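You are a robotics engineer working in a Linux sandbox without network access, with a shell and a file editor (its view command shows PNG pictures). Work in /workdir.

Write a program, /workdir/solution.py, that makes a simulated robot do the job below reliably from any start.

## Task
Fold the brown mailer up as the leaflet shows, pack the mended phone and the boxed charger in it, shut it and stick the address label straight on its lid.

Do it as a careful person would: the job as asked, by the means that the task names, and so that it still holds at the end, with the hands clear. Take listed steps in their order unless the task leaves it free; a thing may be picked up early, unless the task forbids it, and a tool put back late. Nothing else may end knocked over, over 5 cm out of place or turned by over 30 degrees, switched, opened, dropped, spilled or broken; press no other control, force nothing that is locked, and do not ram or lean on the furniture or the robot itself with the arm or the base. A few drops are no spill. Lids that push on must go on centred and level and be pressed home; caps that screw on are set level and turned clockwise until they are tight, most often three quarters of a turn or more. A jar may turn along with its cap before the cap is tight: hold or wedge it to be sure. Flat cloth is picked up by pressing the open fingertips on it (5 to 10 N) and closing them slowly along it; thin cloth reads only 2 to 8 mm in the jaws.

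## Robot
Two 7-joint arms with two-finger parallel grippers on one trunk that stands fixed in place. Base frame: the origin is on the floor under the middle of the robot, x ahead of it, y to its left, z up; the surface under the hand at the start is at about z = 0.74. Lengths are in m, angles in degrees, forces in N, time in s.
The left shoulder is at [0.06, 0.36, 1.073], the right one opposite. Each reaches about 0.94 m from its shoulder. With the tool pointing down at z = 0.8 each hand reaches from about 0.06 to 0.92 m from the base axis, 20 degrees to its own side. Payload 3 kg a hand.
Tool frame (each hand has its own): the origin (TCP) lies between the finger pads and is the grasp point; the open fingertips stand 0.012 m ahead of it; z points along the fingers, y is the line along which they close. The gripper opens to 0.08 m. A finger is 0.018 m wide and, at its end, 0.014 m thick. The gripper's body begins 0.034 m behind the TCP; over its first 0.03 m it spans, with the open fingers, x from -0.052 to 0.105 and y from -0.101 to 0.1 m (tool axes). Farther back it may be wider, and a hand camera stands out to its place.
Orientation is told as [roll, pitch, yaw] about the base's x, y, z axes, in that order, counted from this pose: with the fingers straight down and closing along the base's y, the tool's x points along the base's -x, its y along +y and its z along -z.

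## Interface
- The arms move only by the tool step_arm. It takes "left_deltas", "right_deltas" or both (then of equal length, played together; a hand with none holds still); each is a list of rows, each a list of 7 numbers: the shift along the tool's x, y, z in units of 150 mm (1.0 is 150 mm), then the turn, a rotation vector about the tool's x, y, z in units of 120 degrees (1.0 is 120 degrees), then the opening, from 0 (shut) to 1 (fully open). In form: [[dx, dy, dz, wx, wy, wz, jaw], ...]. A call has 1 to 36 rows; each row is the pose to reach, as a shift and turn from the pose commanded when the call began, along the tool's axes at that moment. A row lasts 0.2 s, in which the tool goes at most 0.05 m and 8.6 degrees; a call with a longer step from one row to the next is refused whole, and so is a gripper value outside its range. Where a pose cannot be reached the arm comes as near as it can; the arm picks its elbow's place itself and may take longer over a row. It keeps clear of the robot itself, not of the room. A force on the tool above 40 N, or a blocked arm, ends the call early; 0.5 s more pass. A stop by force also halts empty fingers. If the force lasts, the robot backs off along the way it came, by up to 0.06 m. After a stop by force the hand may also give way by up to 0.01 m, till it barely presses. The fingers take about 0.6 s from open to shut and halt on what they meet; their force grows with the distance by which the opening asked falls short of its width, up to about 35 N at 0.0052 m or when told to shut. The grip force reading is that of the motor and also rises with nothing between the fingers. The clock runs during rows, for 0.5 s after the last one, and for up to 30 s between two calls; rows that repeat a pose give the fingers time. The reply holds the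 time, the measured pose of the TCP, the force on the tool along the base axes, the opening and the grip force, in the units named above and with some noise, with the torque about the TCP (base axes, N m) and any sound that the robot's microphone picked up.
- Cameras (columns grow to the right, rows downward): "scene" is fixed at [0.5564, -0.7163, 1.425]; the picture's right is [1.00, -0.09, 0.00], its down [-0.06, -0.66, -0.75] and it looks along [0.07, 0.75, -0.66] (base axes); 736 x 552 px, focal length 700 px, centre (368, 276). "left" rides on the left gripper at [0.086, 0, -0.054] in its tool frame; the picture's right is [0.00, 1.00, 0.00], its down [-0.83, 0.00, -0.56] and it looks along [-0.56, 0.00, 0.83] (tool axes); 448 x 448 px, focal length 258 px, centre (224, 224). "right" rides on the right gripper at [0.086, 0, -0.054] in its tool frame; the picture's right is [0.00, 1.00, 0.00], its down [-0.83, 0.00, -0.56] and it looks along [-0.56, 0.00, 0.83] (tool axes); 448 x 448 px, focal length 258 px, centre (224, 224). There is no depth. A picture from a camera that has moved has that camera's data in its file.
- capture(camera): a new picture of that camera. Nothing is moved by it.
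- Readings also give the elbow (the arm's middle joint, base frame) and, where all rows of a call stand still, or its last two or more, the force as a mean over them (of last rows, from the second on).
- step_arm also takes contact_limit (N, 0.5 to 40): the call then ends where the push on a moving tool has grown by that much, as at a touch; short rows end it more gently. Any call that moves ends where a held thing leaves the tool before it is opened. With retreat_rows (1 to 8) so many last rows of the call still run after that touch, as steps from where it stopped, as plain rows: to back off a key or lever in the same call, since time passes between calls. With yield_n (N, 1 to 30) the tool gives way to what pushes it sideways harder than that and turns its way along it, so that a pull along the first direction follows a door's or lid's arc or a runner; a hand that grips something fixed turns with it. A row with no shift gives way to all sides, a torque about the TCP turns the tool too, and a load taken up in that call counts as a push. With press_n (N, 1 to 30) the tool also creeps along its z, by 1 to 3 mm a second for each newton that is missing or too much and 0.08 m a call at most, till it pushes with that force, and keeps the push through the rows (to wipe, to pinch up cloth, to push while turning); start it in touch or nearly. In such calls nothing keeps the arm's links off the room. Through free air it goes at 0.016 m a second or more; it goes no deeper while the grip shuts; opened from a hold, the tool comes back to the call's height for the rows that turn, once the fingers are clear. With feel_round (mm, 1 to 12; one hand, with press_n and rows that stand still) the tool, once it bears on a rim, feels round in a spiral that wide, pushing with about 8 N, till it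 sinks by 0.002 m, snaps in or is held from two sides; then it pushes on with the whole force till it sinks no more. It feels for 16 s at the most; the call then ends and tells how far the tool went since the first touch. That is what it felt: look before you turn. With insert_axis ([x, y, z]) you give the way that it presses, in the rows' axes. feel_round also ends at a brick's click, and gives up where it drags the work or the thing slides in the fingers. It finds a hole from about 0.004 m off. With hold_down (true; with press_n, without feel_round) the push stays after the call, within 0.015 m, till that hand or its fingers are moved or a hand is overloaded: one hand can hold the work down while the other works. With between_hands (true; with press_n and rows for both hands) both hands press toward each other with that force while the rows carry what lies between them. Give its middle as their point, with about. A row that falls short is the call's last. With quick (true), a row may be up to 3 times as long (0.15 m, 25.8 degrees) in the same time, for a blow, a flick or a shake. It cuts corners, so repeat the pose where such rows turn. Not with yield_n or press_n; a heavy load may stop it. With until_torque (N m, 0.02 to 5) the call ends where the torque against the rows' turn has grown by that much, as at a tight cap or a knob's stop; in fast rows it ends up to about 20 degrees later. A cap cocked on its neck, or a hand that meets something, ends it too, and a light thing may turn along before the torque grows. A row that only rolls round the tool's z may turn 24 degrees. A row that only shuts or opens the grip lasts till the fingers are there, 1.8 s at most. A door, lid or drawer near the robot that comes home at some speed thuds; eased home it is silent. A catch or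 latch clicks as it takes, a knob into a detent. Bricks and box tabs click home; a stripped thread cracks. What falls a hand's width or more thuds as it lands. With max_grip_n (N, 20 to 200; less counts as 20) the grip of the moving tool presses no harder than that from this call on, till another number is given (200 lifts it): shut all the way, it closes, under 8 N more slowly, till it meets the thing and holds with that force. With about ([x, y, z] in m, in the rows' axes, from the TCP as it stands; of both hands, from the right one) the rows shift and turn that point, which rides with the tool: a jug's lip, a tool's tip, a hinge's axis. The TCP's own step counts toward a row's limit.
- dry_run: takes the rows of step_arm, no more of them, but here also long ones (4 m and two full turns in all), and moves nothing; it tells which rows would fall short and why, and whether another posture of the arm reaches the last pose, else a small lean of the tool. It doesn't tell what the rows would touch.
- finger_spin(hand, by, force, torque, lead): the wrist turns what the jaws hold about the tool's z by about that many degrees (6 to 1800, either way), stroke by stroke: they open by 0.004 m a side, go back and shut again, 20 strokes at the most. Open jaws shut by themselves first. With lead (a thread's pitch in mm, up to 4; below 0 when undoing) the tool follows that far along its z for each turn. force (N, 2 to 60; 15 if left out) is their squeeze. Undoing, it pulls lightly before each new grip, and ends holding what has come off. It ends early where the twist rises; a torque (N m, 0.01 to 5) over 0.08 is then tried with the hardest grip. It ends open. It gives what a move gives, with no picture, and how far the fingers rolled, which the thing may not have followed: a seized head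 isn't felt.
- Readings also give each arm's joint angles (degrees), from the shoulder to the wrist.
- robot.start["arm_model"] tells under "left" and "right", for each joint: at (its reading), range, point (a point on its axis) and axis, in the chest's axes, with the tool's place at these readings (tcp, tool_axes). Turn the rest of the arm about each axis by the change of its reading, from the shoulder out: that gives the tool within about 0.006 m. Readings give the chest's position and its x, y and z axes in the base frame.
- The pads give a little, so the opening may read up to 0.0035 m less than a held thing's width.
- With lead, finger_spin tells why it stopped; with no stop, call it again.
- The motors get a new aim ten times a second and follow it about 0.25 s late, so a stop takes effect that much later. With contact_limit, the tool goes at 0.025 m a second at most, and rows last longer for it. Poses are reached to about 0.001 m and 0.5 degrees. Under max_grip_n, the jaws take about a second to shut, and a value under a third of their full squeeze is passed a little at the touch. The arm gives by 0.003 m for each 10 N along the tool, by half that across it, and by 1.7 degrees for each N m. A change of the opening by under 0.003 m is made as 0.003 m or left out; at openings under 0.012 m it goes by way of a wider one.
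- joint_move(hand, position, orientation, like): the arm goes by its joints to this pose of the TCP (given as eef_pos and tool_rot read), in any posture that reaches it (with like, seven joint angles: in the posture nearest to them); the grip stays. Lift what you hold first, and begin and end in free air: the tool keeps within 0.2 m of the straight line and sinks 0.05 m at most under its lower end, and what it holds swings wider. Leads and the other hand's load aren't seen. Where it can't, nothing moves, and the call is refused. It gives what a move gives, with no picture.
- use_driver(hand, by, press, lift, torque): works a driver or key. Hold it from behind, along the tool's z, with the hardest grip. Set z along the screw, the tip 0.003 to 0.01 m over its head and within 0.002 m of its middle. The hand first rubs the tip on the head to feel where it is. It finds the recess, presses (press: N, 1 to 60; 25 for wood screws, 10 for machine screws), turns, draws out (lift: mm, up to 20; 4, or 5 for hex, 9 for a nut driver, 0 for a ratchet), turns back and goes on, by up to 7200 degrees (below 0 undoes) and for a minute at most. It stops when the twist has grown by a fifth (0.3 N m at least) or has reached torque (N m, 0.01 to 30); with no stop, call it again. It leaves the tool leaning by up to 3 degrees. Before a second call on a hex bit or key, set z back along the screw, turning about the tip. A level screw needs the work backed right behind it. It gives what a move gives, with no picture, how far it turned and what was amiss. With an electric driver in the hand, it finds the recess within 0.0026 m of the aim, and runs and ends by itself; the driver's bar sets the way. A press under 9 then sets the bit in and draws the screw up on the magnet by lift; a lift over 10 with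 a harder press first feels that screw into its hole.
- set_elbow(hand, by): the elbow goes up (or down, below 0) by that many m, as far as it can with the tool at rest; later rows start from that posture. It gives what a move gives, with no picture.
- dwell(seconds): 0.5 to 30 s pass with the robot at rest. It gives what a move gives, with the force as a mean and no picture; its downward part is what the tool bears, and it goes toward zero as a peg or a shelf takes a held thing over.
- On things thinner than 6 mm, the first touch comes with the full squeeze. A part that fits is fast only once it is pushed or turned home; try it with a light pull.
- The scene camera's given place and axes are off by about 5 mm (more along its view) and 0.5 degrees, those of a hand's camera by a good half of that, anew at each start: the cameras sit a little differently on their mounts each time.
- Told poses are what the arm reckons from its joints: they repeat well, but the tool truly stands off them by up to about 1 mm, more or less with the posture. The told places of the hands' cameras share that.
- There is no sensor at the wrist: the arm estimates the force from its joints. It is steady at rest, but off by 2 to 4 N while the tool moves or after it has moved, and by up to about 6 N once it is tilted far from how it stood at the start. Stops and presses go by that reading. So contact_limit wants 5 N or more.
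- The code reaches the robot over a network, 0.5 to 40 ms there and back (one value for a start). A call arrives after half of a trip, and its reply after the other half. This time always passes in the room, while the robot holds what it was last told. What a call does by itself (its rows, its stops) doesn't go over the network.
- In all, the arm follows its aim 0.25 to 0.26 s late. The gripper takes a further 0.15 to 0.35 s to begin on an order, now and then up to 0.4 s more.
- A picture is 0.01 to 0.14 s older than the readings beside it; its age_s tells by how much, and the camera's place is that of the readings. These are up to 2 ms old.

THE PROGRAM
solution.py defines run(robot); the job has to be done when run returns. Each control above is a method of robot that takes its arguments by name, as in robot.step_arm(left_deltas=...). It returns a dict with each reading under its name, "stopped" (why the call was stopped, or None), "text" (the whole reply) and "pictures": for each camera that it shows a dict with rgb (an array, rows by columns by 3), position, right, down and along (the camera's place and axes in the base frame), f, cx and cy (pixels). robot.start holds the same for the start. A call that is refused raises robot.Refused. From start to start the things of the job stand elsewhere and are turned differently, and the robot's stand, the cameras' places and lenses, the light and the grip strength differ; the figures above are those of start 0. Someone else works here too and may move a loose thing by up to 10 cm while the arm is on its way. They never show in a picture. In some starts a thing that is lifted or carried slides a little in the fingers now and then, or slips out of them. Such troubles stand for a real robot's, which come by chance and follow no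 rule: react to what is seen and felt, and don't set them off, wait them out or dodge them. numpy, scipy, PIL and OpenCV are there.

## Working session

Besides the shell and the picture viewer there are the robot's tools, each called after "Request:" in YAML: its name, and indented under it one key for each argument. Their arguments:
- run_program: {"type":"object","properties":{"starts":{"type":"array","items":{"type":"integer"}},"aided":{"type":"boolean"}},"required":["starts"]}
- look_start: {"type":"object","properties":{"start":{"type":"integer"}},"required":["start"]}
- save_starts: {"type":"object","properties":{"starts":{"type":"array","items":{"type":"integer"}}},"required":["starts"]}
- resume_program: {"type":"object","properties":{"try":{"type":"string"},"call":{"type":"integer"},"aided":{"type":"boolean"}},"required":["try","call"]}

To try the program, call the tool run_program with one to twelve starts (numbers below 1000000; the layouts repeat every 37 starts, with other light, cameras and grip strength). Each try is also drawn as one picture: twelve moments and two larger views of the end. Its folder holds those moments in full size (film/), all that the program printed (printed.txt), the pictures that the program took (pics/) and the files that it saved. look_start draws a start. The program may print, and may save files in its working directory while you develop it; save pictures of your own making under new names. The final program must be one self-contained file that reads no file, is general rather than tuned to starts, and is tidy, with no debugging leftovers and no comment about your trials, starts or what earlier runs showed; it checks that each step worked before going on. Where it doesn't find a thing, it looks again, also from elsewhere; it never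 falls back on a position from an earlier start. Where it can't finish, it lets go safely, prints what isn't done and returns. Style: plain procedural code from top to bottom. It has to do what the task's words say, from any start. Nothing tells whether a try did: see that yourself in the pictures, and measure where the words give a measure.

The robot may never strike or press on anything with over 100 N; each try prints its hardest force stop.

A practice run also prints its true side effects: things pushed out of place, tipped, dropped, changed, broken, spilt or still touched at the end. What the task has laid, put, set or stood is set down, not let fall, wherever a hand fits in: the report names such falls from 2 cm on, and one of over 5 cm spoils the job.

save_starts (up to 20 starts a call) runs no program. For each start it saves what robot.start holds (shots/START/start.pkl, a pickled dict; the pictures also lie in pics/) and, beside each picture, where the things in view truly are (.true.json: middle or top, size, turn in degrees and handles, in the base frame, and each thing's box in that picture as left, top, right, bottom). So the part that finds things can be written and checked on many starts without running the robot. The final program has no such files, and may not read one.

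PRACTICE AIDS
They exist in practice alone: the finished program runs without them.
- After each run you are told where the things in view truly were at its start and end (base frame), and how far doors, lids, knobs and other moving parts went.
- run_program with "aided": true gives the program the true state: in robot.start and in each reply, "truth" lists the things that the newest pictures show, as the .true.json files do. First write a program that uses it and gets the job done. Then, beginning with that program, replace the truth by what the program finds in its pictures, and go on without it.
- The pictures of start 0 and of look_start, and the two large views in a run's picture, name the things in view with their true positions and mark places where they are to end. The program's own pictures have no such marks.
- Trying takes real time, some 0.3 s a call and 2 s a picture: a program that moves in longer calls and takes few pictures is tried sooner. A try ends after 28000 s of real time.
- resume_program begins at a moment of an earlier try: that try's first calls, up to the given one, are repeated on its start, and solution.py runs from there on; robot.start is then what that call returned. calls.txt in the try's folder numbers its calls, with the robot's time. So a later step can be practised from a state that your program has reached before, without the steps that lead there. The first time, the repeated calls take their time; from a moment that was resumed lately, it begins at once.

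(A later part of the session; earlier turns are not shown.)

```bash
cd /workdir && sed -n 420,960p solution.py
```

```text
def best_cover(views, colour, solids_of, values, expected):
    """Of some values of a model, the one at which its solids cover the colour in the views best."""
    scores = -abs(values - expected) / 20
    for view in views:
        def covered(value):
            return cover(view, [project(view, solid) for solid in solids_of(value)])
        image, clear, mask = tint(view, colour), view['hidden'] == 0, covered(expected)
        ring = cv2.dilate(mask, np.ones((31, 31), np.uint8)) - mask
        if (mask * clear).any() and (ring * clear).any():
            inside, outside = np.percentile(image[clear & (mask > 0)], 35), np.median(image[clear & (ring > 0)])
            image = np.clip(image - (inside + outside) / 2, -.1, .1) * clear
            scores += [(image * covered(value)).sum() for value in values]
    return float(values[scores.argmax()])


# ---------------------------------------------------------------- finding things

PHONE = dict(name='phone', size=(49, 116, 17), bite=8, colour=GREEN, least=.2,
             marks=[(border(42, 106, 17), GREEN, 1), (border(84, 150), GREEN, -.5), (border(84, 150), BLUE, -1)])
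CHARGER = dict(name='charger', size=(52, 74, 19), bite=7, colour=BLUE, least=.52,
               marks=[(patch((-21, 21), (20, 33), 19), BLUE, 1), (patch((-21, 21), (-32, 10), 19), BLUE, .7),
                      (border(44, 66, 19), BRIGHT, .4), (border(80, 102), BLUE, -1), (border(80, 102), BRIGHT, -.3)])
LABEL = dict(name='label', size=(58, 76, 0), colour=BRIGHT, least=.72,
             marks=[(border(52, 70), BRIGHT, 1), (patch((-50, 50), (46, 96), 0, 20), DARK, .5),
                    (block((-50, -36, 36, 50), (2, 15, 30), [0]), DARK, .5)], floor=75)
STUCK_LABEL = dict(name='label', size=(58, 76, 0), colour=BRIGHT, least=.55, floor=62,
                   marks=[(border(52, 70), BRIGHT, 1), (border(68, 86), BROWN, 1), (border(52, 70), BROWN, -1)])
MAT = dict(name='mat', least=.1, marks=[(border(158, 278, 12, 25), BLUE, 1), (border(194, 314, 0, 25), BLUE, -1)])
BENCH = (600, 0), (290, 540)


def body(thing, pose):
    width, length, height = thing['size']
    return placed(block((-width / 2, width / 2), (-length / 2, length / 2), vec(0, height) + thing.get('floor', 0)), pose)


def find(views, thing, around, span):
    """Pose of a thing that lies within a span of a place, or None."""
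    marks = [(points + (0, 0, thing.get('floor', 0)), colour, weight) for points, colour, weight in thing['marks']]
    pose, score = search(views, marks, around, span, 8, np.arange(0, 360, 15))
    if score < thing['least']:
        return None
    if 'size' not in thing:
        return pose
    return fit(views, thing['colour'], lambda values: [[project(view, body(thing, values))] for view in views],
               pose, (4, 4, 4), (4, 3, 3))[0]


def search_mailer(views, around, span, yaws):
    rng = np.random.default_rng(0)
    corners = [solid[rng.integers(len(solid), size=(int(np.ptp(solid, axis=0).sum() / 14), 3))] for solid in mailer_solids(bend)]
    points = np.concatenate(corners).mean(1)
    return search(views, [(points, BROWN, 1)], around, span, 16, yaws)[0]


def calibrate(views):
    """Find the flat mailer and, from the several views of it, how the cameras sit on their mounts."""
    def outlines(values):
        solids = [placed(solid, values) for solid in mailer_solids(bend)]
        return [[project(view, solid, values[3:9] if view['hand'] == LEFT else values[9:]) for solid in solids] for view in views]
    values, found = fit(views, BROWN, outlines, np.r_[frame['pose'], np.zeros(12)], [30, 30, 10] + [3, 3, 3, .35, .35, .35] * 2)
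    if found > .7:
        set_frame(values[:3])
        mount.update({LEFT: values[3:9], RIGHT: values[9:]})
    return found > .7


def fit_mailer(views, pose, angles):
    """The share of the mailer's rim that the views show, its pose and the angles of its panels."""
    loose = [panel for panel in angles if panel not in locked]
    def outlines(values):
        solids = [placed(solid, values) for solid in mailer_solids({**angles, **dict(zip(loose, values[3:]))})]
        return [[project(view, solid) for solid in solids] for view in views]
    values, found = fit(views, BROWN, outlines, [*pose, *map(angles.get, loose)], [10, 10, 5] + [5] * len(loose))
    return found, values[:3], {**angles, **dict(zip(loose, values[3:]))}


def search_bend(views, pose, angles, panel):
    def solids(angle):
        return [placed(solid, pose) for solid in mailer_solids({**angles, panel: angle})]
    lowest = -110 if panel == 'lid' else -45 if panel[0] == 'front ear' else 0
    return best_cover(views, BROWN, solids, np.arange(lowest, 131, 5), angles.get(panel, 0))


def measure_mailer(views):
    """Bring the mailer's frame and angles up to date. Tells whether the views showed it well."""
    def starting_from(pose, angles):
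        if unsure:
            pose = fit_mailer(views, pose, angles)[1]
            for panel in filter(unsure.__contains__, PANELS):
                angles = {**angles, panel: search_bend(views, pose, angles, panel)}
        return fit_mailer(views, pose, angles)
    pose = frame['pose']
    results = [starting_from(pose, bend)]
    if results[0][0] < .7:
        results.append(starting_from(search_mailer(views, pose, (128, 128), pose[2] + np.arange(-50, 51, 10)), bend))
        if 'back wall' in bend and 'back wall' not in locked:
            results += [starting_from(pose, {**bend, 'base': tipped, 'back wall': tipped}) for tipped in (20, 30, 40, 50)]
    found, pose, angles = max(results, key=lambda result: result[0])
    if found > .55:
        set_frame(pose)
        bend.update(angles)
        unsure.clear()
    return found > .55


# ---------------------------------------------------------------- room on the table

CELL, CORNER = 4, vec(200, -640)
GRID = np.dstack(np.meshgrid(CORNER[0] + CELL * np.arange(210), CORNER[1] + CELL * np.arange(320), [TABLE], indexing='ij'))


def shade(solids):
    """The cells of the table under some convex solids."""
    mask = np.zeros(GRID.shape[:2], np.uint8)
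    for solid in solids:
        cv2.fillConvexPoly(mask, cv2.convexHull(np.int32((solid[:, 1::-1] - CORNER[::-1]) / CELL * 16)), 1, shift=4)
    return mask


def distance_from(mask):
    """For each cell, how far it lies outside of the masked ones."""
    return CELL * (cv2.distanceTransform(1 - mask, cv2.DIST_L2, 5) - cv2.distanceTransform(mask, cv2.DIST_L2, 5))


def crowding(distances, points, places, yaw, margin):
    """For each place of a thing, how badly its points intrude on the margin round obstacles."""
    spots = np.asarray(places, float)[:, None, :2] + placed(points, (0, 0, yaw))[:, :2]
    return (np.maximum(margin - sample(distances, (spots - CORNER)[..., ::-1] / CELL, -99), 0) ** 2).sum(1)


def map_table(views, mat):
    """Note the table's front edge, and the cells taken by the mat, the feeder and the stands at the back."""
    feeder = placed(block((-62, 62), (-18, 106), (0, 75)), places_of['label'])
    low = [] if mat is None else [placed(block((-85, 85), (-145, 145), (0, 14)), mat)]
    known = [feeder, *low, *[body(thing, places_of[thing['name']]) for thing in (PHONE, CHARGER, LABEL)]]
    known += [placed(solid, frame['pose']) for solid in mailer_solids(bend)]
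    lines = seen = rim = 0
    for view in views:
        pixels = project(view, GRID)
        unclear = view['hidden'] | cv2.dilate(cover(view, [project(view, solid) for solid in known]), np.ones((13, 13), np.uint8))
        clear = sample(unclear, pixels, 1) == 0
        sharp = abs(cv2.GaussianBlur(view['logs'], (0, 0), 1) - cv2.GaussianBlur(view['logs'], (0, 0), 2.5)).max(2)
        lines += clear * cv2.dilate(np.uint8(sample(sharp, pixels) > .03), np.ones((3, 3), np.uint8))
        seen += clear
        brown = sample(tint(view, BROWN), pixels)
        rim += (clear * np.clip(2 * brown - np.roll(brown, 3, 0) - np.roll(brown, -3, 0), -.2, .2)).sum(1)
    edge = rim[:100].argmax()
    lines[:edge + 80] = 0
    _, labels, stats, _ = cv2.connectedComponentsWithStats(np.uint8(lines > seen / 2))
    stands = np.uint8((labels > 0) & (stats[:, 2:4].max(1) > 10)[labels])
    room.update(edge=GRID[edge, 0, 0] - 6, tall=np.maximum.accumulate(stands) | shade([feeder]), low=shade(low))


def rims(*rectangles):
    """Points on the rims of rectangles (left, right, front, back)."""
    return np.concatenate([border(x1 - x0, y1 - y0, 0, 20) + ((x0 + x1) / 2, (y0 + y1) / 2, 0) for x0, x1, y0, y1 in rectangles])


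# what the flat mailer and the hands sweep while it is folded: near the table, and below the feeder's top
LOW_SWEEP = [(-242, 242, -56, 56), (-140, 140, -145, -56), (-172, 172, 56, 107), (-128, 128, 107, 190), (-75, 75, 190, 252)]
HIGH_SWEEP = [(-264, 264, -160, 120), (264, 344, -20, 20), (-344, -264, -75, -35), (-215, 215, 120, 205)]
PIVOT = vec(0, 45, 0)


def plan_work_pose():
    """Where the mailer, with its front to the robot, has room to be folded and is within easy reach."""
    floor, tall = distance_from(room['low'] | room['tall']), distance_from(room['tall'])
    places, options = block(np.arange(490, 700, 5), np.arange(-160, 161, 5)), []
    for yaw in range(-106, -73, 4):
        support = places[:, 0] + placed([(30, -138, 0)], (0, 0, yaw))[0, 0] - room['edge']
        costs = (crowding(floor, rims(*LOW_SWEEP), places, yaw, 20) + crowding(tall, rims(*HIGH_SWEEP), places, yaw, 20)
                 + 30 * np.minimum(support, 0) ** 2 + (yaw + 90) ** 2 + (places[:, 0] - 490) / 2 + (places[:, 1] + 20) ** 2 / 100)
        options.append((costs.min(), *places[costs.argmin()], yaw))
    return vec(*min(options)[1:])


def first_ear_sweep(side, camera):
    """Where the hands come down to fold a back ear: near the table, and below the feeder's top."""
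    reach = sorted((73 + 110 * sin(camera), 73 - 55 * sin(camera)))
    return [rims(*rectangles) * (side, 1, 1) for rectangles in (
        [(130, 175, 60, 86), (-245, -120, -48, 48)],
        [(-50, 260, 40, 106), (30, 180, *reach), (-245, -160, -22, 22), (-170, -90, -104, 104)])]


def overreach(hand, places):
    """How far places lie outside of the ring that a hand reaches with ease."""
    return np.maximum(abs(np.hypot(places[..., 0] - 60, places[..., 1] + 360 * hand) - 550) - 200, 0)


def plan_first_ear():
    """The hand, the back ear and the bearing of the hand's camera that suit the mailer as it lies."""
    floor, tall = distance_from(room['low'] | room['tall']), distance_from(room['tall'])
    place, yaw, options = [frame['pose']], frame['pose'][2], []
    for hand, side, camera in itertools.product(NAME, NAME, (-90, 90)):
        low, high = first_ear_sweep(side, camera)
        ear, pinned, wrist = world((side * 150, 73, 0)), world((-side * 128, 0, 0)), world((-side * 177, 0, 0))
        cost = crowding(floor, low, place, yaw, 8)[0] + crowding(tall, high, place, yaw, 12)[0]
        cost += 30 * sum(min(point[0] - room['edge'] - margin, 0) ** 2 for point, margin in ((ear, 5), (pinned, 33 * abs(sin(yaw - 90)))))
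        cost += max(150 - hand * (pinned[1] - ear[1]), 0) ** 2 / 50 + abs(outward(hand, yaw + camera) + 30)
        cost += overreach(hand, ear) ** 2 + overreach(-hand, wrist) ** 2
        options.append((cost + 10 * (hand == LEFT), hand, side, camera))
    return min(options)[1:]


def slide_poses(start, goal):
    """Poses of the mailer on its way: first shifted, then turned about its middle."""
    begin, end, swing = placed(PIVOT, start), placed(PIVOT, goal), wrap(goal[2] - start[2])
    middle = end - vec(min(abs(swing) / 4, 15), 0, 0)
    way = [(begin + share * (middle - begin), start[2]) for share in np.linspace(0, 1, 5)]
    way += [(middle, start[2] + share * swing) for share in np.linspace(0, 1, 2 + int(abs(swing) / 10))[1:]] + [(end, start[2] + swing)]
    return [vec(*(pivot - spin(yaw) @ PIVOT)[:2], yaw) for pivot, yaw in way]


def grip_bearing(yaw):
    """Bearing of the left hand's camera when it holds a thing across its width."""
    return wrap(yaw - 45, 180) + 135


def needed_cells():
    """The cells that must be clear of loose things for the mailer to be brought to its place and folded."""
    solids = [placed(solid, pose) for pose in slide_poses(frame['pose'], room['goal']) for solid in mailer_solids({})]
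    solids += [placed(rims(rectangle), room['goal']) for rectangle in LOW_SWEEP]
    return shade(solids + [placed(block(plan_first_ear()[1] * vec(130, 175), (60, 86), [0]), frame['pose'])])


def from_finished_box():
    return distance_from(shade([placed(block((-110, 110), (-55, 170), [0]), room['goal'])]))


HAND = rims((-52, 104, -20, 20), (-28, 28, -100, 100))
FINGERS = rims((-9, 9, -48, 48))


def in_the_way(thing, margin):
    """Whether a thing lies where the mailer is moved or folded, or too near the finished box to be taken."""
    (width, length, _), pose = thing['size'], places_of[thing['name']]
    return (crowding(distance_from(needed_cells()), border(width, length), [pose], pose[2], margin)
            + crowding(from_finished_box(), HAND, [pose], grip_bearing(pose[2]), margin - 10))[0] > 0


def plan_parking(thing):
    """A pose of the thing that is out of the way and where the left hand can take it again."""
    (width, length, _), pose = thing['size'], places_of[thing['name']]
    other = PHONE if thing is CHARGER else CHARGER
    neighbour = places_of[other['name']]
    taken = np.maximum.accumulate(room['low'], 1) | room['tall'] | shade([body(other, neighbour), placed(FINGERS * 1.1, neighbour + (0, 0, 90))])
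    around, beside = distance_from(needed_cells()), distance_from(taken)
    above = np.minimum(distance_from(room['tall']), from_finished_box())
    outline, places, options = border(length, width, 0, 20), block(np.arange(330, 900, 6), np.arange(0, 460, 6)), []
    for bearing in range(50, 225, 10):
        swing = bearing - grip_bearing(pose[2])
        front = places[:, 0] + placed(outline, (0, 0, bearing))[:, 0].min() - room['edge']
        costs = (crowding(around, outline, places, bearing, 14) + 10 * crowding(around, outline, places, bearing, 4)
                 + 20 * crowding(beside, np.r_[outline, FINGERS], places, bearing, 6)
                 + crowding(above, HAND, places, bearing, 2) + 20 * np.minimum(front - 10, 0) ** 2 + overreach(LEFT, places) ** 2
                 + np.linalg.norm(places - pose[:2], axis=1) / 20 + abs(swing) / 20 - np.minimum(places[:, 1], 300) / 8)
        options.append((costs.min(), *places[costs.argmin()], pose[2] + swing))
    return vec(*min(options)[1:])


# ---------------------------------------------------------------- looking

def point_camera(hand, eye, target, bearing, height=160):
    """Bring a hand's camera to the eye, with the target above the open fingers; bearing: of the camera from the hand."""
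    along = (target - eye) / np.linalg.norm(target - eye)
    right = np.cross(along, vec(cos(bearing), sin(bearing), 0))
    right /= np.linalg.norm(right)
    rotation = np.column_stack([np.cross(right, along), right, along]) @ turn((0, 1, 0), 20)
    travel(hand, (eye - rotation @ vec(86, 0, -54), rotation, aim[hand][2] if pinch else 80), height)


def overlook(hand, ahead=0, out=0):
    point_camera(hand, vec(590 + ahead, -(385 + out) * hand, 1190), vec(590 + ahead, -(305 + out) * hand, TABLE), -90 * hand, 240)


def overview(*shift):
    for hand in innermost_first():
        overlook(hand, *shift)
    return [look(hand) for hand in NAME]


def locate(*things):
    """Search the whole table for things, and give the views that were taken."""
    views = overview(-50, 110)
    for shift in ((0, 0), (110, -50), (60, 60)):
        views += overview(*shift)
        found = {thing['name']: find(views, thing, *BENCH) for thing in things}
        places_of.update({name: pose for name, pose in found.items() if pose is not None})
        things = [thing for thing in things if found[thing['name']] is None]
        if not things:
            return views
    raise Trouble(f'the {things[0]["name"]} is nowhere to be seen')


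def watch(hand, height=160, eye=(-90, 215, 340), target=(-15, 95, 20), bearing=-122):
    """Turn a hand's camera on the mailer from the hand's own side."""
    middle, side = world((0, 30, 0)), vec(1, -hand, 1)
    point_camera(hand, middle + side * eye, middle + side * target, hand * bearing, height)


def inspect(height=160):
    """Take both hands off the mailer and measure it."""
    for hand in NAME:
        rise(hand, height)
    for hand in innermost_first():
        watch(hand, height)
    if not measure_mailer([look(hand) for hand in NAME]):
        check(measure_mailer(overview()), 'the mailer is not seen')
        for hand in NAME:
            watch(hand)
        measure_mailer([look(hand) for hand in NAME])


def verify(expected, within=15, height=160):
    """Check that panels have come to rest at about these angles."""
    bend.update(expected)
    unsure.update(expected)
    inspect(height)
    for panel, angle in expected.items():
        check(abs(bend[panel] - angle) < within, f'{panel} rests at {bend[panel]:.0f} degrees')


def confirm(hand):
    """Check with a watching hand that the mailer still lies where it did."""
    before = frame['pose']
    check(measure_mailer([look(hand)]), 'the mailer is not seen')
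    moved = abs(frame['pose'] - before)
    check(np.all(moved < (8, 8, 5)), 'the mailer has moved')
    if moved.max() < 3:
        set_frame((before + frame['pose']) / 2)


def survey():
    """Find all things, calibrate the cameras on the flat mailer, and choose where to fold it."""
    mount.update({hand: np.zeros(6) for hand in NAME})
    views = overview()
    set_frame(search_mailer(views, (600, 0), (260, 360), np.arange(0, 360, 10)))
    set_frame(fit_mailer(views, frame['pose'], {})[1])
    for hand in NAME:
        watch(hand, eye=(-110, 130, 320), target=(0, 90, 0), bearing=-175)
        views.append(look(hand))
        watch(hand)
        views.append(look(hand))
    check(calibrate(views), 'the flat mailer is not seen')
    wide = locate(PHONE, CHARGER, LABEL)
    map_table(views[2:] + wide, find(wide, MAT, *BENCH))
    room['goal'] = plan_work_pose()


# ---------------------------------------------------------------- the phone and the charger

def upright_grip(pose):
    return spin(grip_bearing(pose[2]) - 180) @ DOWN


def reaching_lean(pose):
    """The turn of the left hand, mostly about the line of its jaws, that brings a far thing within reach."""
    x, y, _ = (vec(*pose[:2], 0) - (60, 360, 0)) @ upright_grip(pose)
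    distance = np.hypot(x, y)
    return turn(vec(-y, 10 * x, 0) * distance / (10 * x * x + y * y), max(distance - 775, 0) / 3.6)


def holding_thing(thing, pose, rotation, lift=0, opening=0):
    """The left hand's pose with its fingertips a little way down the sides of a thing."""
    return placed((0, 0, thing['size'][2] - thing['bite'] + lift), pose) - 12 * rotation[:, 2], rotation, opening


def check_hold(thing):
    check(abs(gap(LEFT) - thing['size'][0]) < 4, f'the {thing["name"]} is not in the fingers')


def take(thing):
    """Look at a thing from close by, and lift it across its width with the left hand. Tells how that hand leans."""
    name, opening = thing['name'], thing['size'][0] + 15
    for _ in range(4):
        expected = places_of[name]
        lean = reaching_lean(expected)
        travel(LEFT, holding_thing(thing, expected, upright_grip(expected) @ lean, 70, 80), 200)
        pose = find([look(LEFT)], thing, expected, (40, 40))
        if pose is None:
            locate(thing)
            continue
        places_of[name] = pose
        swing = wrap(pose[2] - expected[2], 180)
        if np.linalg.norm(pose[:2] - expected[:2]) < 12 and abs(swing) < 10:
            break
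    else:
        raise Trouble(f'the {name} is not where it seemed to be')
    grip = holding_thing(thing, pose, spin(swing) @ aim[LEFT][1], 0, opening)
    go(LEFT, raised(grip, 45), raised(grip, 22), STAY, STAY, step=20)
    check(not go(LEFT, grip, step=2, contact_limit=10), f'a finger met something beside the {name}')
    jaws(LEFT, 0)
    check_hold(thing)
    go(LEFT, raised(aim[LEFT], 30), step=15)
    check_hold(thing)
    places_of[name] = vec(*pose[:2], expected[2])
    return lean


def lower(thing, drop):
    """Lower the held thing by about that much till it rests. Tells how much sooner it did."""
    check_hold(thing)
    floor = aim[LEFT][0][2] - drop
    if not go(LEFT, raised(aim[LEFT], 14 - drop), step=4, contact_limit=10):
        touch_down(LEFT, 22, 5)
    check_hold(thing)
    return aim[LEFT][0][2] - floor


def release(opening):
    jaws(LEFT, opening)
    go(LEFT, raised(aim[LEFT], 100), step=15)


def park(thing, lean):
    """Set the held thing down out of the mailer's way."""
    to = plan_parking(thing)
    place, rotation, _ = holding_thing(thing, to, upright_grip(to) @ lean, 30)
    middle = (aim[LEFT][0] + place) / 2
    go(LEFT, (middle, None, 0), (middle, rotation, 0), (place, rotation, 0), STAY, step=20)
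    places_of[thing['name']] = to
    lower(thing, 30)
    release(thing['size'][0] + 12)


def clear_the_way(margin=-3):
    """Park the things that lie within a margin of the room that the mailer needs."""
    things = [thing for thing in (PHONE, CHARGER) if in_the_way(thing, margin)]
    if things:
        overlook(RIGHT)
        for thing in things:
            park(thing, take(thing))
        locate(PHONE, CHARGER)
        inspect()


def lies_in_box(thing, camera, floor):
    travel(LEFT, at(LEFT, (0, 0, 190), camera, opening=80), 200)
    pose = find([look(LEFT)], {**thing, 'floor': floor, 'least': thing['least'] * .7}, frame['pose'], (32, 32))
    return pose is not None and np.all(abs(local(body(thing, pose))[:, :2]) < (82, 51))


def pack(thing, camera, floor, opening):
    """Carry a thing low over the table to the box and set it down on what lies that high in it."""
    name = thing['name']
    def holding(x, y, z):
        return at(LEFT, (x, y, z + thing['size'][2] - thing['bite']), camera)
    def note_place(x, y=0):
        places_of[name] = vec(*world((-x, y, 0))[:2], frame['pose'][2] + 90 + camera)
    overlook(RIGHT)
    if np.linalg.norm(places_of[name][:2] - frame['pose'][:2]) > 60 or not lies_in_box(thing, camera, floor):
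        lean = take(thing)
        if lean[2, 2] < cos(2):
            park(thing, lean)
            take(thing)
        lane, clear = 175 + 40 * abs(frame['axes'][:, 0] @ aim[LEFT][1][:, 1]), -8 - 37 * cos(camera)
        beside = holding(lane, clear, 30)
        past_lid = world(np.minimum(local(aim[LEFT][0]), (-lane, 230, 99)))
        go(LEFT, (past_lid, None, 0), (beside[0], None, 0), beside, step=25)
        note_place(lane, clear)
        check_hold(thing)
        confirm(RIGHT)
        note_place(0)
        way = [holding(lane, clear, 74), holding(0, clear, 74), holding(0, 0, 74)]
        go(LEFT, *way, STAY, step=25)
        if lower(thing, 74 - floor) > 25:
            go(LEFT, *way[::-1], beside, step=25)
            note_place(lane, clear)
            raise Trouble(f'the {name} does not go into the box')
        release(opening)
        check(lies_in_box(thing, camera, floor), f'the {name} does not lie in the box')
    inspect(240)


# ---------------------------------------------------------------- folding the tray

def pin(hand, pose, newtons=22, pull=0):
    """Press the fingertips on the mailer and keep them there."""
    travel(hand, raised(pose, 6))
    touch_down(hand, 14, 8)
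    hold_down(hand, newtons, pull)
    bend.pop('base', None)
    confirm(-hand)


def pin_side(hand, side, x=128, lean=15):
    pin(hand, at(side, (x, 0, 3), 0, (lean, 0), (9, 0), 72))


def pin_wall_top(side, y=-30, lean=20):
    pin(side, at(side, (88, y, 62), -90, (lean, -90), (9, 46.5), 80), 22)


def feel_table(hand, pusher, out):
    """Bring a fingertip down just short of the table, and tell that height."""
    travel(hand, pusher(out, 8))
    floor = 8.6 - touch_down(hand, 14)
    check(abs(floor) < 3.5, 'something lies beside the mailer')
    go(hand, pusher(out, floor + 3))
    return floor


def kink(hand, pusher, length, floor, bite=3):
    """Break the crease of a flat panel by the friction of a fingertip on its free edge.

    pusher(out, z) is the hand's pose with the fingertip that far out from the crease and at that height.
    """
    go(hand, pusher(length + 8, floor + 3), step=12)
    go(hand, pusher(length + 6, floor), step=2)
    go(hand, pusher(length - bite, floor), step=1.5)
    go(hand, *[pusher((length - bite) * cos(a), floor + (length - bite) * sin(a)) for a in range(6, 61, 6)])
    go(hand, pusher(length + 12, length * .8), pusher(length + 12, floor + 14), step=15)


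def stand_up(hand, panel, pusher, length, run_up=9):
    floor = feel_table(hand, pusher, length + run_up)
    unsure.add(panel)
    if bend.get(panel, 0) < 18:
        kink(hand, pusher, length, floor)
    go(hand, pusher(length + 8, floor + 4),
       *[pusher(length * cos(a) + 1.5 * sin(a), floor + max(4, length * sin(a) - 14)) for a in range(18, 91, 6)], step=15)


def fold_back_ear(hand, side, camera=-90):
    """Fold a back ear flat, so that it springs back to upright."""
    def pusher(out, z):
        return at(side, (87.5 + out, 73, z), camera, finger=(0, -13 * sin(camera)))
    pin_side(-hand, -side)
    stand_up(hand, ('back ear', side), pusher, 47.5)
    go(hand, *[pusher(37 * cos(a), 3 + 37 * sin(a)) for a in range(110, 151, 10)], pusher(-45.5, 14), pusher(-47.5, 6))
    go(hand, pusher(-37, 30), pusher(-12, 60), pusher(12, 70))
    verify({('back ear', side): 88}, 14)


def fold_first_ear():
    clear_the_way()
    hand, room['handle'], camera = plan_first_ear()
    fold_back_ear(hand, room['handle'], camera)
```

```bash
cd /workdir && sed -n 960,1480p solution.py
```

```text
    fold_back_ear(hand, room['handle'], camera)


def fold_second_ear():
    fold_back_ear(-room['handle'], -room['handle'])


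def slide_mailer():
    """Drag the mailer by its upright ear to where it is to be folded."""
    for _ in range(4):
        start = frame['pose']
        if np.linalg.norm(start[:2] - room['goal'][:2]) < 5 and abs(wrap(start[2] - room['goal'][2])) < 2.5:
            return
        clear_the_way()
        poses = [pose for pose in slide_poses(start, room['goal']) if abs(pose[2] - start[2]) < 115]
        hand = LEFT if np.mean([placed((room['handle'] * 87.5, 76, 0), pose)[1] for pose in poses]) > 0 else RIGHT
        camera = min((-90, 90), key=lambda camera: abs(outward(hand, (start[2] + poses[-1][2]) / 2 + camera) + 15))
        overlook(-hand)
        travel(hand, at(room['handle'], (87.5, 76, 16), camera, opening=40))
        jaws(hand, 0)
        check(gap(hand) > 1, 'the ear is not in the fingers')
        way = []
        for pose in poses:
            set_frame(pose)
            way.append(at(room['handle'], (87.5, 76, 18), camera))
        go(hand, *way, raised(way[-1], -2), step=20, swing=6)
        let_go(hand, 30)
        inspect()
    raise Trouble('the mailer does not slide to its place')


def before_front_wall(out, z):
    return at(RIGHT, (30, -51.5 - out, z), 0, finger=(0, -13))


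def kink_front_wall():
    pin(LEFT, at(LEFT, (38, 55, 3), 0, (22, 0), (9, 0), 80), 22, 10)
    unsure.add('front wall')
    kink(RIGHT, before_front_wall, 58, feel_table(RIGHT, before_front_wall, 67), bite=6)
    verify({'front wall': 35}, 20)


def fold_front_wall():
    """Press the front wall over as far as it goes, so that it springs back to upright."""
    def on_wall(angle, radius, drop=0):
        return before_front_wall(radius * cos(angle) + 1.5 * sin(angle), 1.5 + radius * sin(angle) - 1.5 * cos(angle) - drop)
    if bend['front wall'] > 89:
        return
    pin(LEFT, at(LEFT, (44, 120, 3), 0, (22, 0), (9, 0), 80), 18, 10)
    unsure.update(('front wall', ('front ear', LEFT), ('front ear', RIGHT)))
    travel(RIGHT, on_wall(18, 70, 12))
    go(RIGHT, *[on_wall(a, 56, 10) for a in range(25, 91, 5)], *[on_wall(a, 53, (a - 95) / 15) for a in range(95, 141, 5)])
    level = aim[RIGHT][0][2]
    go(RIGHT, *[raised(on_wall(a, 53), level - on_wall(a, 53)[0][2]) for a in np.linspace(140, 160, 14)], *[STAY] * 20,
       press_n=25, hold_down=True)
    go(RIGHT, *[on_wall(a, 50) for a in range(140, 59, -10)])
    bend.update({('front ear', side): -38 for side in NAME})
    verify({'front wall': 94}, 14)


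def fold_front_ear(side):
    """Sweep a front ear round and squeeze it against the front wall, while the other hand grips that wall."""
    def finger_at(x, y, opening=80, z=27):
        return at(side, (x, y, z), 0, finger=(0, -opening / 2 - 6.5), opening=opening)
    def around(angle):
        return finger_at(87.5 + 35 * cos(angle), -56 + 35 * sin(angle), np.interp(angle, (-40, 20), (10, 56)), np.interp(angle, (-45, 20), (21, 27)))
    travel(-side, at(-side, (58, -55, 38), 0, (12, -30), opening=50))
    jaws(-side, 0)
    check(gap(-side) > 1, 'the front wall is not in the fingers')
    hold_down(-side, 20)
    bend['front wall'] = 84
    confirm(side)
    unsure.add(('front ear', side))
    travel(side, around(-85))
    go(side, *[around(a) for a in range(-75, 116, 10)], *[finger_at(73, -24, opening) for opening in (48, 40, 30, 30)])
    go(side, *[finger_at(x, opening - 52.5, opening) for x, opening in ((68, 26), (63, 21), (59, 16), (57, 12), (56, 8), *[(56, 6)] * 4)])
    go(side, *[finger_at(56, opening - 56, opening) for opening in (14, 24, 36, 50, 60, 60)], raised(finger_at(56, 4, 60), 60))
    let_go(-side)
    verify({('front ear', side): 96}, 18)


def on_back_ear(side, angle, above=0):
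    """A hand's pose with its inner fingertip on the slanted edge of a back ear, the back wall at that angle."""
    point = vec(87.5, 51.5, 1.5 + above) + turn((1, 0, 0), angle) @ vec(0, 45.6, 37)
    return at(side, point, -90, (np.interp(angle, (0, 90), (12, 28)), -90), (9, 46.5), 80)


def bear_on_back_ear(side, angle):
    travel(side, on_back_ear(side, angle, 14))
    touch_down(side, 28, 5)


def swing_back_wall(side, start, end, newtons):
    """Lead the back wall round by the friction of the fingertip that bears on its ear."""
    above = aim[side][0][2] - on_back_ear(side, start)[0][2]
    go(side, *[on_back_ear(side, a, above) for a in np.linspace(start, end, 16)], press_n=newtons, hold_down=True, insert_axis=downward(side))


def raise_back_wall():
    """Lift the back wall by one ear, till the other hand can bear on the other ear and bring the wall upright."""
    side, start = nearer_hand(), bend.get('back wall', 0)
    def holding(angle, opening=0):
        return at(side, vec(87.5, 51.5, 1.5) + turn((1, 0, 0), angle) @ vec(0, 35, 33), 90, (angle - 18, -90), opening=opening)
    pin_side(-side, -side, 140, 22)
    travel(side, holding(start, 40))
    jaws(side, 0)
    check(gap(side) > 1, 'the ear is not in the fingers')
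    unsure.add('back wall')
    go(side, *[holding(a) for a in np.linspace(start, 54, 12)], *[STAY] * 15)
    bear_on_back_ear(-side, 54)
    hold_down(-side, 18)
    let_go(side, 24)
    watch(side)
    bend['back wall'] = 50
    check(measure_mailer([look(side)]), 'the mailer is not seen')
    swing_back_wall(-side, bend['back wall'], 97, 16)
    hold_down(-side, 18)
    reading.update(robot.dwell(seconds=10))
    swing_back_wall(-side, 95, 56, 8)
    go(-side, raised(aim[-side], 25), step=5)
    verify({'back wall': 50}, 10, 200)


def beside_box(side, x, z, lean=0):
    """Pose that pushes a side panel inward. The left hand leans forward, clear of the lid, which is upright by then."""
    if side == RIGHT:
        return at(side, (x, 0, z), 0, (lean, 0), (-9, 0), 70)
    forward = np.interp(z, (8, 28), (11, 20))
    return at(side, (x, -41, z), 0, (np.hypot(lean, forward), np.degrees(np.arctan2(-forward, lean))), (-9, 13))


def pin_opposite(side):
    if side == RIGHT:
        pin_side(LEFT, LEFT)
    else:
        pin_wall_top(RIGHT)


def fold_inner_wall(side):
    """Fold an inner wall flat on its outer wall, so that it springs back to upright."""
    def pusher(out, z, lean=0):
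        return beside_box(side, 155.6 + out, z, lean)
    pin_opposite(side)
    stand_up(side, ('inner wall', side), pusher, 56)
    go(side, *[pusher(42 * cos(a), 3 + 42 * sin(a), (a - 90) / 3.5) for a in range(100, 161, 10)], pusher(-35.6, 18, 21))
    go(side, raised(aim[side], -10), step=1, contact_limit=8)
    hold_down(side, 20)
    hold_down(side, 30)
    reading.update(robot.dwell(seconds=3))
    bend['wall top', side] = 10
    verify({('inner wall', side): 95}, 22)


def raise_outer_wall(side):
    def pusher(out, z):
        return beside_box(side, 91 + out, z)
    pin_opposite(side)
    stand_up(side, ('outer wall', side), pusher, 66, run_up=48)
    go(side, *[STAY] * 8)
    go(side, pusher(59, 40), pusher(84, 40), step=10)
    verify({('outer wall', side): 50}, 20)


def ease_back_wall(by):
    """Let the back wall lean back, by drawing the hand that bears on its ear back that far."""
    goal = local(aim[LEFT][0])[1] + by
    for _ in range(4):
        short = goal - local(aim[LEFT][0])[1]
        if abs(short) > .7:
            go(LEFT, (aim[LEFT][0] + frame['axes'] @ vec(0, short, .8 * short), None, None), *[STAY] * 4,
               step=1, press_n=9, hold_down=True, insert_axis=downward(LEFT))


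def roll_side(side, y=-12):
    """Stand the outer wall up with one finger and turn the inner wall down over the ears with the other."""
    def clamp(x, z, lean, opening):
        return at(side, (x + (side == RIGHT), y, z), -90, (lean, 0), (0, -opening / 2), opening)
    def on_inner(angle, height):
        crease = vec(np.interp(angle, (235, 270), (90, 84.5)), np.interp(angle, (235, 270), (66, 62)))
        span = vec(93, height) - crease - 35 * vec(cos(angle), sin(angle)) - 1.5 * vec(sin(angle), -cos(angle))
        return clamp(93, height, np.degrees(np.arctan2(-span[1], span[0])), np.hypot(*span))
    travel(side, clamp(162, 62, 35, 80))
    go(side, clamp(140, 28, 35, 80), clamp(120, 39, 35, 80), clamp(93, 51, 35, 80), step=8)
    go(side, *[clamp(93, 51, 30, opening) for opening in (70, 60, 52, 52)], *[on_inner(*p) for p in np.linspace((185, 51), (230, 39), 10)])
    if side == RIGHT:
        hold_down(LEFT, 9)
        ease_back_wall(3.4)
    go(side, *[on_inner(*p) for p in np.linspace((230, 39), (268, 27), 9)], at(side, (88, y, 27), -90, opening=7), STAY)
    jaws(side, 11)
    go(side, raised(aim[side], -7))


def press_tab_home(side):
    """Squeeze the double wall and bear down on it till its tab clicks into the slot.

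    The first side passes the back wall only within a few degrees, so that wall is shifted between the tries.
    """
    clicked = False
    for by in (1.5, -3, 1.5, 0):
        for opening, newtons in ((11, 12), (11, 20), (0, 10), (10, 20), (10, 30)):
            go(side, *[(None, None, opening)] * 8, press_n=newtons, hold_down=True)
            clicked = clicked or 'click' in reading['text']
            if clicked and opening == 10:
                return True
        go(side, *[(None, None, 12)] * 6, press_n=3)
        if side == RIGHT:
            ease_back_wall(by)
    return False


def square_front_wall():
    """Set the front wall just short of upright, where its ears let the side walls pass."""
    pin_side(LEFT, LEFT)
    travel(RIGHT, at(RIGHT, (50, -53.7, 38), 0, (12, -10), opening=40))
    jaws(RIGHT, 0)
    let_go(RIGHT)
    bend['front wall'] = 88
    watch(RIGHT)


def roll_and_latch(side):
    if side == RIGHT:
        square_front_wall()
        bear_on_back_ear(LEFT, bend['back wall'])
        swing_back_wall(LEFT, bend['back wall'], 95, 15)
        hold_down(LEFT, 23)
        bend['back wall'] = 92
        confirm(RIGHT)
    else:
        pin_wall_top(RIGHT)
    unsure.update({'back wall', ('outer wall', side), ('wall top', side), ('inner wall', side)} - locked)
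    roll_side(side)
    clicked = press_tab_home(side)
    let_go(side, 30)
    check(clicked, 'the tab did not click')


def lock_side(side):
    if bend['outer wall', side] < 82:
        roll_and_latch(side)
    fixed = {'front wall': 89, 'back wall': 89, **{(panel, side): 90 for panel in ('front ear', 'back ear', 'outer wall', 'wall top', 'inner wall')}}
    bend.update(fixed, lid=bend.get('lid', 0))
    locked.update(fixed)
    unsure.clear()
    inspect()


# ---------------------------------------------------------------- the lid

def on_lid(angle, along, out=0, x=0):
    """Point that far along the lid from its crease and that far off its inner face. The angle is 0 upright, 90 shut."""
    return vec(x, 52.4 - along * sin(angle) - out * cos(angle), 59.5 + along * cos(angle) - out * sin(angle))


def grip_flap(side, holding):
    """Slide the fingers over a flap and shut them. holding(opening, back) is the hand's pose."""
    travel(side, holding(36, 35), 240)
    go(side, holding(36, 0), step=10)
    jaws(side, 0)
    check(gap(side) > 1, 'the flap is not in the fingers')


def roll_wing(side):
    def holding(angle, opening=0, back=0):
        return at(side, on_lid(bend['lid'], 63, 32 * sin(angle), 79.5 + 32 * cos(angle)), -angle, (25, -angle), opening=opening, back=back)
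    start = bend.get(('wing', side), 0)
    grip_flap(side, lambda *fingers: holding(start, *fingers))
    go(side, *[holding(a) for a in np.linspace(start, 112, 15)], *[STAY] * 10)
    go(side, *[holding(a) for a in range(104, 59, -8)])
    jaws(side, 24)
    go(side, holding(64, 24, 50))


def squeeze_wing(side):
    """Slide the open fingers over the wing's crease from the side and shut them on wing and lid."""
    def astride(x, opening):
        return at(side, on_lid(bend['lid'], 59, opening / 3 - .5, x), 0, (70, 0), opening=opening)
    travel(side, astride(130, 36), 240)
    go(side, astride(64, 36), astride(64, 24), STAY, STAY, astride(53, 22), *[astride(53, opening) for opening in (16, 11, 7, 5)], *[STAY] * 8, step=7)
    go(side, *[astride(53, opening) for opening in (12, 22, 32, 32)], astride(125, 32), step=10)


def fold_wing(side):
    """Fold a wing flat on the lid, so that it springs back to square."""
    pin_wall_top(-side)
    unsure.add(('wing', side))
    if bend.get(('wing', side), 0) < 50:
        roll_wing(side)
    squeeze_wing(side)
    verify({('wing', side): 95}, 10, 240)


def swing_lid(far, rest, *pin_place):
    """Take the lid by its tuck flap to (angle of the lid, lean of the flap), and let go of it where it will rest."""
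    side, start = nearer_hand(), (bend['lid'], bend['lid'] + bend.get('tuck', 0))
    def holding(lid, lean, opening=0, back=0):
        return at(side, on_lid(lid, 99.7, x=25) + 26 * vec(0, -sin(lean), cos(lean)), 0, (lean, -90), opening=opening, back=back)
    pin_wall_top(-side, *pin_place)
    grip_flap(side, lambda *fingers: holding(*start, *fingers))
    unsure.update(('lid', 'tuck'))
    go(side, *[holding(*angles) for angles in np.linspace(start, far, 22)], *[STAY] * 14)
    go(side, *[holding(*angles) for angles in np.linspace(far, rest, 8)])
    jaws(side, 36)
    go(side, holding(*rest, 36, 50))


def bend_lid_back():
    """Crease the tuck flap, and with that bend the lid back out of the way."""
    swing_lid((-106, 20), (-62, 10))
    verify({'lid': -62, 'tuck': 70}, 16, 240)


def stand_lid_up():
    swing_lid((18, 73), (4, 68), -44, 25)
    verify({'lid': 3, 'tuck': 66}, 14, 240)


def shut_lid():
    """Draw the lid forward, clamp the tuck flap under it, steer that behind the front wall and press the lid home."""
    def on_top(angle):
        return on_lid(angle, np.interp(angle, (0, 52), (84, 68)), -1.5, 40)
    def holding(angle, lean=0, opening=80):
        return at(RIGHT, on_top(angle), 0, (lean, -90), (0, -opening / 2), opening)
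    def clamp(angle, tuck):
        span = on_top(angle) - on_lid(angle, 99.7 + 30 * cos(tuck) + 1.5 * sin(tuck), 30 * sin(tuck) - 1.5 * cos(tuck), 40)
        return holding(angle, np.degrees(np.arctan2(span[2], span[1])), np.linalg.norm(span))
    pin(LEFT, at(LEFT, (92.5, 0, 61), 0, (40, 0), opening=60), 18)
    unsure.update(('lid', 'tuck'))
    start = min(bend['lid'], 52) - 7
    travel(RIGHT, holding(start), 240)
    go(RIGHT, *[holding(a) for a in np.linspace(start, 52, 16)])
    go(RIGHT, *[clamp(52, tuck) for tuck in range(55, 121, 5)], *[STAY] * 3)
    go(RIGHT, *[clamp(a, 120) for a in range(54, 65, 2)], *[holding(*p) for p in np.linspace((65, 28, 33), (70, 16, 34), 5)], STAY, STAY)
    go(RIGHT, *[holding(*p) for p in np.linspace((70, 16, 34), (73, 8, 80), 8)])
    go(RIGHT, *[holding(a, 8) for a in (75, 77, 80, 83, 86, 87, 88, 89, 90, 91)], *[STAY] * 25)
    go(RIGHT, raised(aim[RIGHT], 60), step=10)
    bend['tuck'] = 90
    verify({'lid': 90}, 4, 200)


# ---------------------------------------------------------------- the label

def holding_label(pose, y, z, tilt, opening=0):
    """The right hand's pose with its lower fingertip at a point of the middle line of a label that lies at that pose."""
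    square = spin(pose[2]) @ turn((1, 0, 0), tilt) @ spin(-180) @ DOWN
    rotation = square @ turn((0, 1, 0), pinch.get('slant', 0))
    return placed((0, y, z), pose) - square @ pinch.get('shift', vec(0, 0, 0)) - rotation @ vec(0, opening / 2, 12), rotation, opening


def label_on_feeder():
    middle = placed((0, 10, 75), places_of['label'])
    point_camera(RIGHT, middle + vec(0, -25, 210), middle, -90)
    return find([look(RIGHT)], LABEL, places_of['label'], (40, 40))


def take_label(pose):
    """Lift the label's free end with one finger, pinch it and peel the label off the feeder.

    The hand leans as far as the arm allows, which is less the nearer the feeder stands.
    """
    def fingertip(y, z, opening=0):
        return holding_label(pose, y, z, tilt, opening)
    pinch.clear()
    distance = np.linalg.norm(pose[:2] - (60, -360))
    clear = 10 + max(480 - distance, 0), 160
    for tilt in (np.interp(distance, (380, 440, 580), (30, 40, 47)), 30, 21):
        under = min(22, 13 * cos(tilt) / sin(tilt))
        wide = min(80, (under + 8) / sin(tilt))
        if cross(RIGHT, *fingertip(*clear, wide)[:2]):
            go(RIGHT, *[fingertip(y, z, wide) for y, z in ((-46, 115), (-46, 75 - under))], STAY, step=14, exact=False)
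            if not fell_short():
                break
            go(RIGHT, fingertip(-46, 115, wide), fingertip(*clear, wide), exact=False)
    else:
        raise Trouble('the label is out of reach')
    pushed_back = (pose - places_of['label']) @ spin(pose[2])[:, 1]
    y = -28 - np.clip(pushed_back - 7, 0, 8)
    go(RIGHT, fingertip(y, 75 - under, wide), fingertip(y, 76, wide), *[fingertip(-28, 76, opening) for opening in np.linspace(wide, 12, 12)], step=3)
    pinch.update(slant=0, shift=vec(0, 0, 0))
    jaws(RIGHT, 0)
    go(RIGHT, fingertip(-8, 125), holding_label(pose, 10, 155, tilt - 30), step=4)
    go(RIGHT, holding_label(pose, *clear, tilt - 30), step=15, exact=False)


def measure_pinch():
    """Show the label, which stands straight out of the fingers, to the left camera and note how it sits in them."""
    travel(RIGHT, at(RIGHT, (10, -15, 153), 90, (50, 0)), 200)
    view, (place, rotation) = look(LEFT), measured(RIGHT)
    def outlines(values):
        corners = block((-29, 29), [0], (-14, 62)) + (values[0], 0, values[1])
        return [[project(view, place + 12 * rotation[:, 2] + corners @ (rotation @ turn((0, 1, 0), values[2])).T)]]
    guesses = block((-8, 0, 8), (0, 8), (-12, 0, 12))
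    values, found = max((fit([view], BRIGHT, outlines, guess, (5, 5, 8)) for guess in guesses), key=lambda result: result[1])
    check(found > .5, 'the label is not in the fingers')
    pinch.update(slant=-values[2], shift=vec(values[0], 0, values[1]))


def lay_label():
    """Lay the label on the lid from its far end on, hold it there and draw the fingers out."""
    def holding(laid, opening=0, by=(0, 0, 0)):
        point = vec(0, 36 - laid - (62 - laid) * sin(55), 62 + (62 - laid) * cos(55)) + by
        return holding_label(vec(*world((22 + point[0], 0, 0))[:2], frame['pose'][2]), *point[1:], 55, opening)
    def pressing(back):
        return at(LEFT, (-22, 26, 72), 50, (38, 40), (9, 0), back=back)
    travel(RIGHT, holding(0, 0, (0, 2, 24)), 170)
    confirm(LEFT)
    go(RIGHT, holding(0, 0, (0, 2, 24)), holding(0, 0, (0, 2, 14)), step=8)
    go(RIGHT, holding(0, 0, (0, 1, 3)), holding(5), holding(38), step=2)
    travel(LEFT, pressing(60), 190)
    go(LEFT, pressing(0), STAY, step=12)
    touch_down(LEFT, 22, 6)
    hold_down(LEFT, 10)
    go(RIGHT, holding(38, 8, (0, -2, -1)), STAY, STAY)
    go(RIGHT, holding(38, 8, (0, -14, -2)), holding(38, 8, (0, -37, -2)), step=2)
    go(RIGHT, holding(38, 8, (60, -45, 80)))


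def label_on_lid():
    """The label's place and turn in the mailer's frame, or None."""
    inspect(190)
    pose = find([look(hand) for hand in NAME], STUCK_LABEL, frame['pose'], (56, 56))
    return None if pose is None else vec(*local(placed((0, 0, 0), pose))[:2], wrap(pose[2] - frame['pose'][2], 180))


def stick_label():
    if pinch and label_on_lid() is not None:
        return
    pose = label_on_feeder()
    if pose is not None:
        if not pinch:
            places_of['label'] = pose
        take_label(pose)
    elif not pinch:
        locate(LABEL)
        raise Trouble('the feeder has moved')
    measure_pinch()
    lay_label()
    check(label_on_lid() is not None, 'the label is not on the lid')


def press_label():
    overlook(LEFT)
    travel(RIGHT, at(RIGHT, (22, 28, 76), 0))
    for y in (28, 9, -10, -28):
        go(RIGHT, at(RIGHT, (22, y, 78), 0), at(RIGHT, (22, y, 70), 0), step=8)
        touch_down(RIGHT, 20, 6)
        go(RIGHT, *[STAY] * 5, press_n=10)
        go(RIGHT, raised(aim[RIGHT], 20), step=8)
        aim[RIGHT] = (*measured(RIGHT), 0)
    pose = label_on_lid()
    check(pose is not None and np.all(abs(pose - (22, 0, 0)) < (20, 10, 6)), 'the label does not lie straight on the lid')


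# ---------------------------------------------------------------- the job

def withdraw():
    """Set down or let go of whatever the hands hold, and lift them gently off the work."""
    for hand in (RIGHT, LEFT):
        aim[hand] = (*measured(hand), aim[hand][2])
        try:
            if aim[hand][2] == 0 and gap(hand) > 40:
                go(hand, raised(aim[hand], TABLE + 18 - aim[hand][0][2]), step=5, contact_limit=5)
            if aim[hand][2] < gap(hand) - 1 and not pinch:
                jaws(hand, min(80, gap(hand) + (7 if gap(hand) > 40 else 15)))
            go(hand, raised(aim[hand], 45), step=4, exact=False)
            rise(hand, 200)
        except Trouble as trouble:
            print(f'The {NAME[hand]} hand did not come clear: {trouble}')


def achieve(what, step, *arguments):
    """Do a step, and do it again from a fresh look if it goes wrong."""
    for attempt in range(6):
        try:
            if attempt and room:
                inspect(240)
            return step(*arguments)
        except Trouble as trouble:
            print(f'Could not {what}: {trouble}')
            withdraw()
    raise Trouble(what)


def run(the_robot):
    global robot
    robot = the_robot
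    reading.update(robot.start)
    for hand in NAME:
        aim[hand] = (*measured(hand), min(80, gap(hand)))
    steps = [('find the things', survey),
             ('make room', clear_the_way, 10),
             ('fold the first back ear', fold_first_ear),
             ('slide the mailer to its place', slide_mailer),
             ('fold the second back ear', fold_second_ear),
             ('lift the front wall', kink_front_wall),
             ('fold the front wall', fold_front_wall),
             ('fold the right front ear', fold_front_ear, RIGHT),
             ('fold the left front ear', fold_front_ear, LEFT),
             ('raise the back wall', raise_back_wall)]
    for side in (RIGHT, LEFT):
        steps += [(f'fold the {NAME[side]} inner wall', fold_inner_wall, side),
                  (f'raise the {NAME[side]} outer wall', raise_outer_wall, side),
                  (f'lock the {NAME[side]} side', lock_side, side)]
    steps += [('fold the left wing', fold_wing, LEFT),
              ('fold the right wing', fold_wing, RIGHT),
              ('crease the tuck flap', bend_lid_back),
              ('pack the charger', pack, CHARGER, -90, 3, 66),
              ('pack the phone', pack, PHONE, 0, 22, 56),
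              ('stand the lid up', stand_lid_up),
              ('shut the lid', shut_lid),
              ('stick the label on', stick_label),
              ('press the label down', press_label)]
    for index, step in enumerate(steps):
        try:
            achieve(*step)
        except Trouble:
            print('Not done:', ', '.join(what for what, *_ in steps[index:]))
            return
    print('The mailer is folded, packed, shut and labelled.')
```

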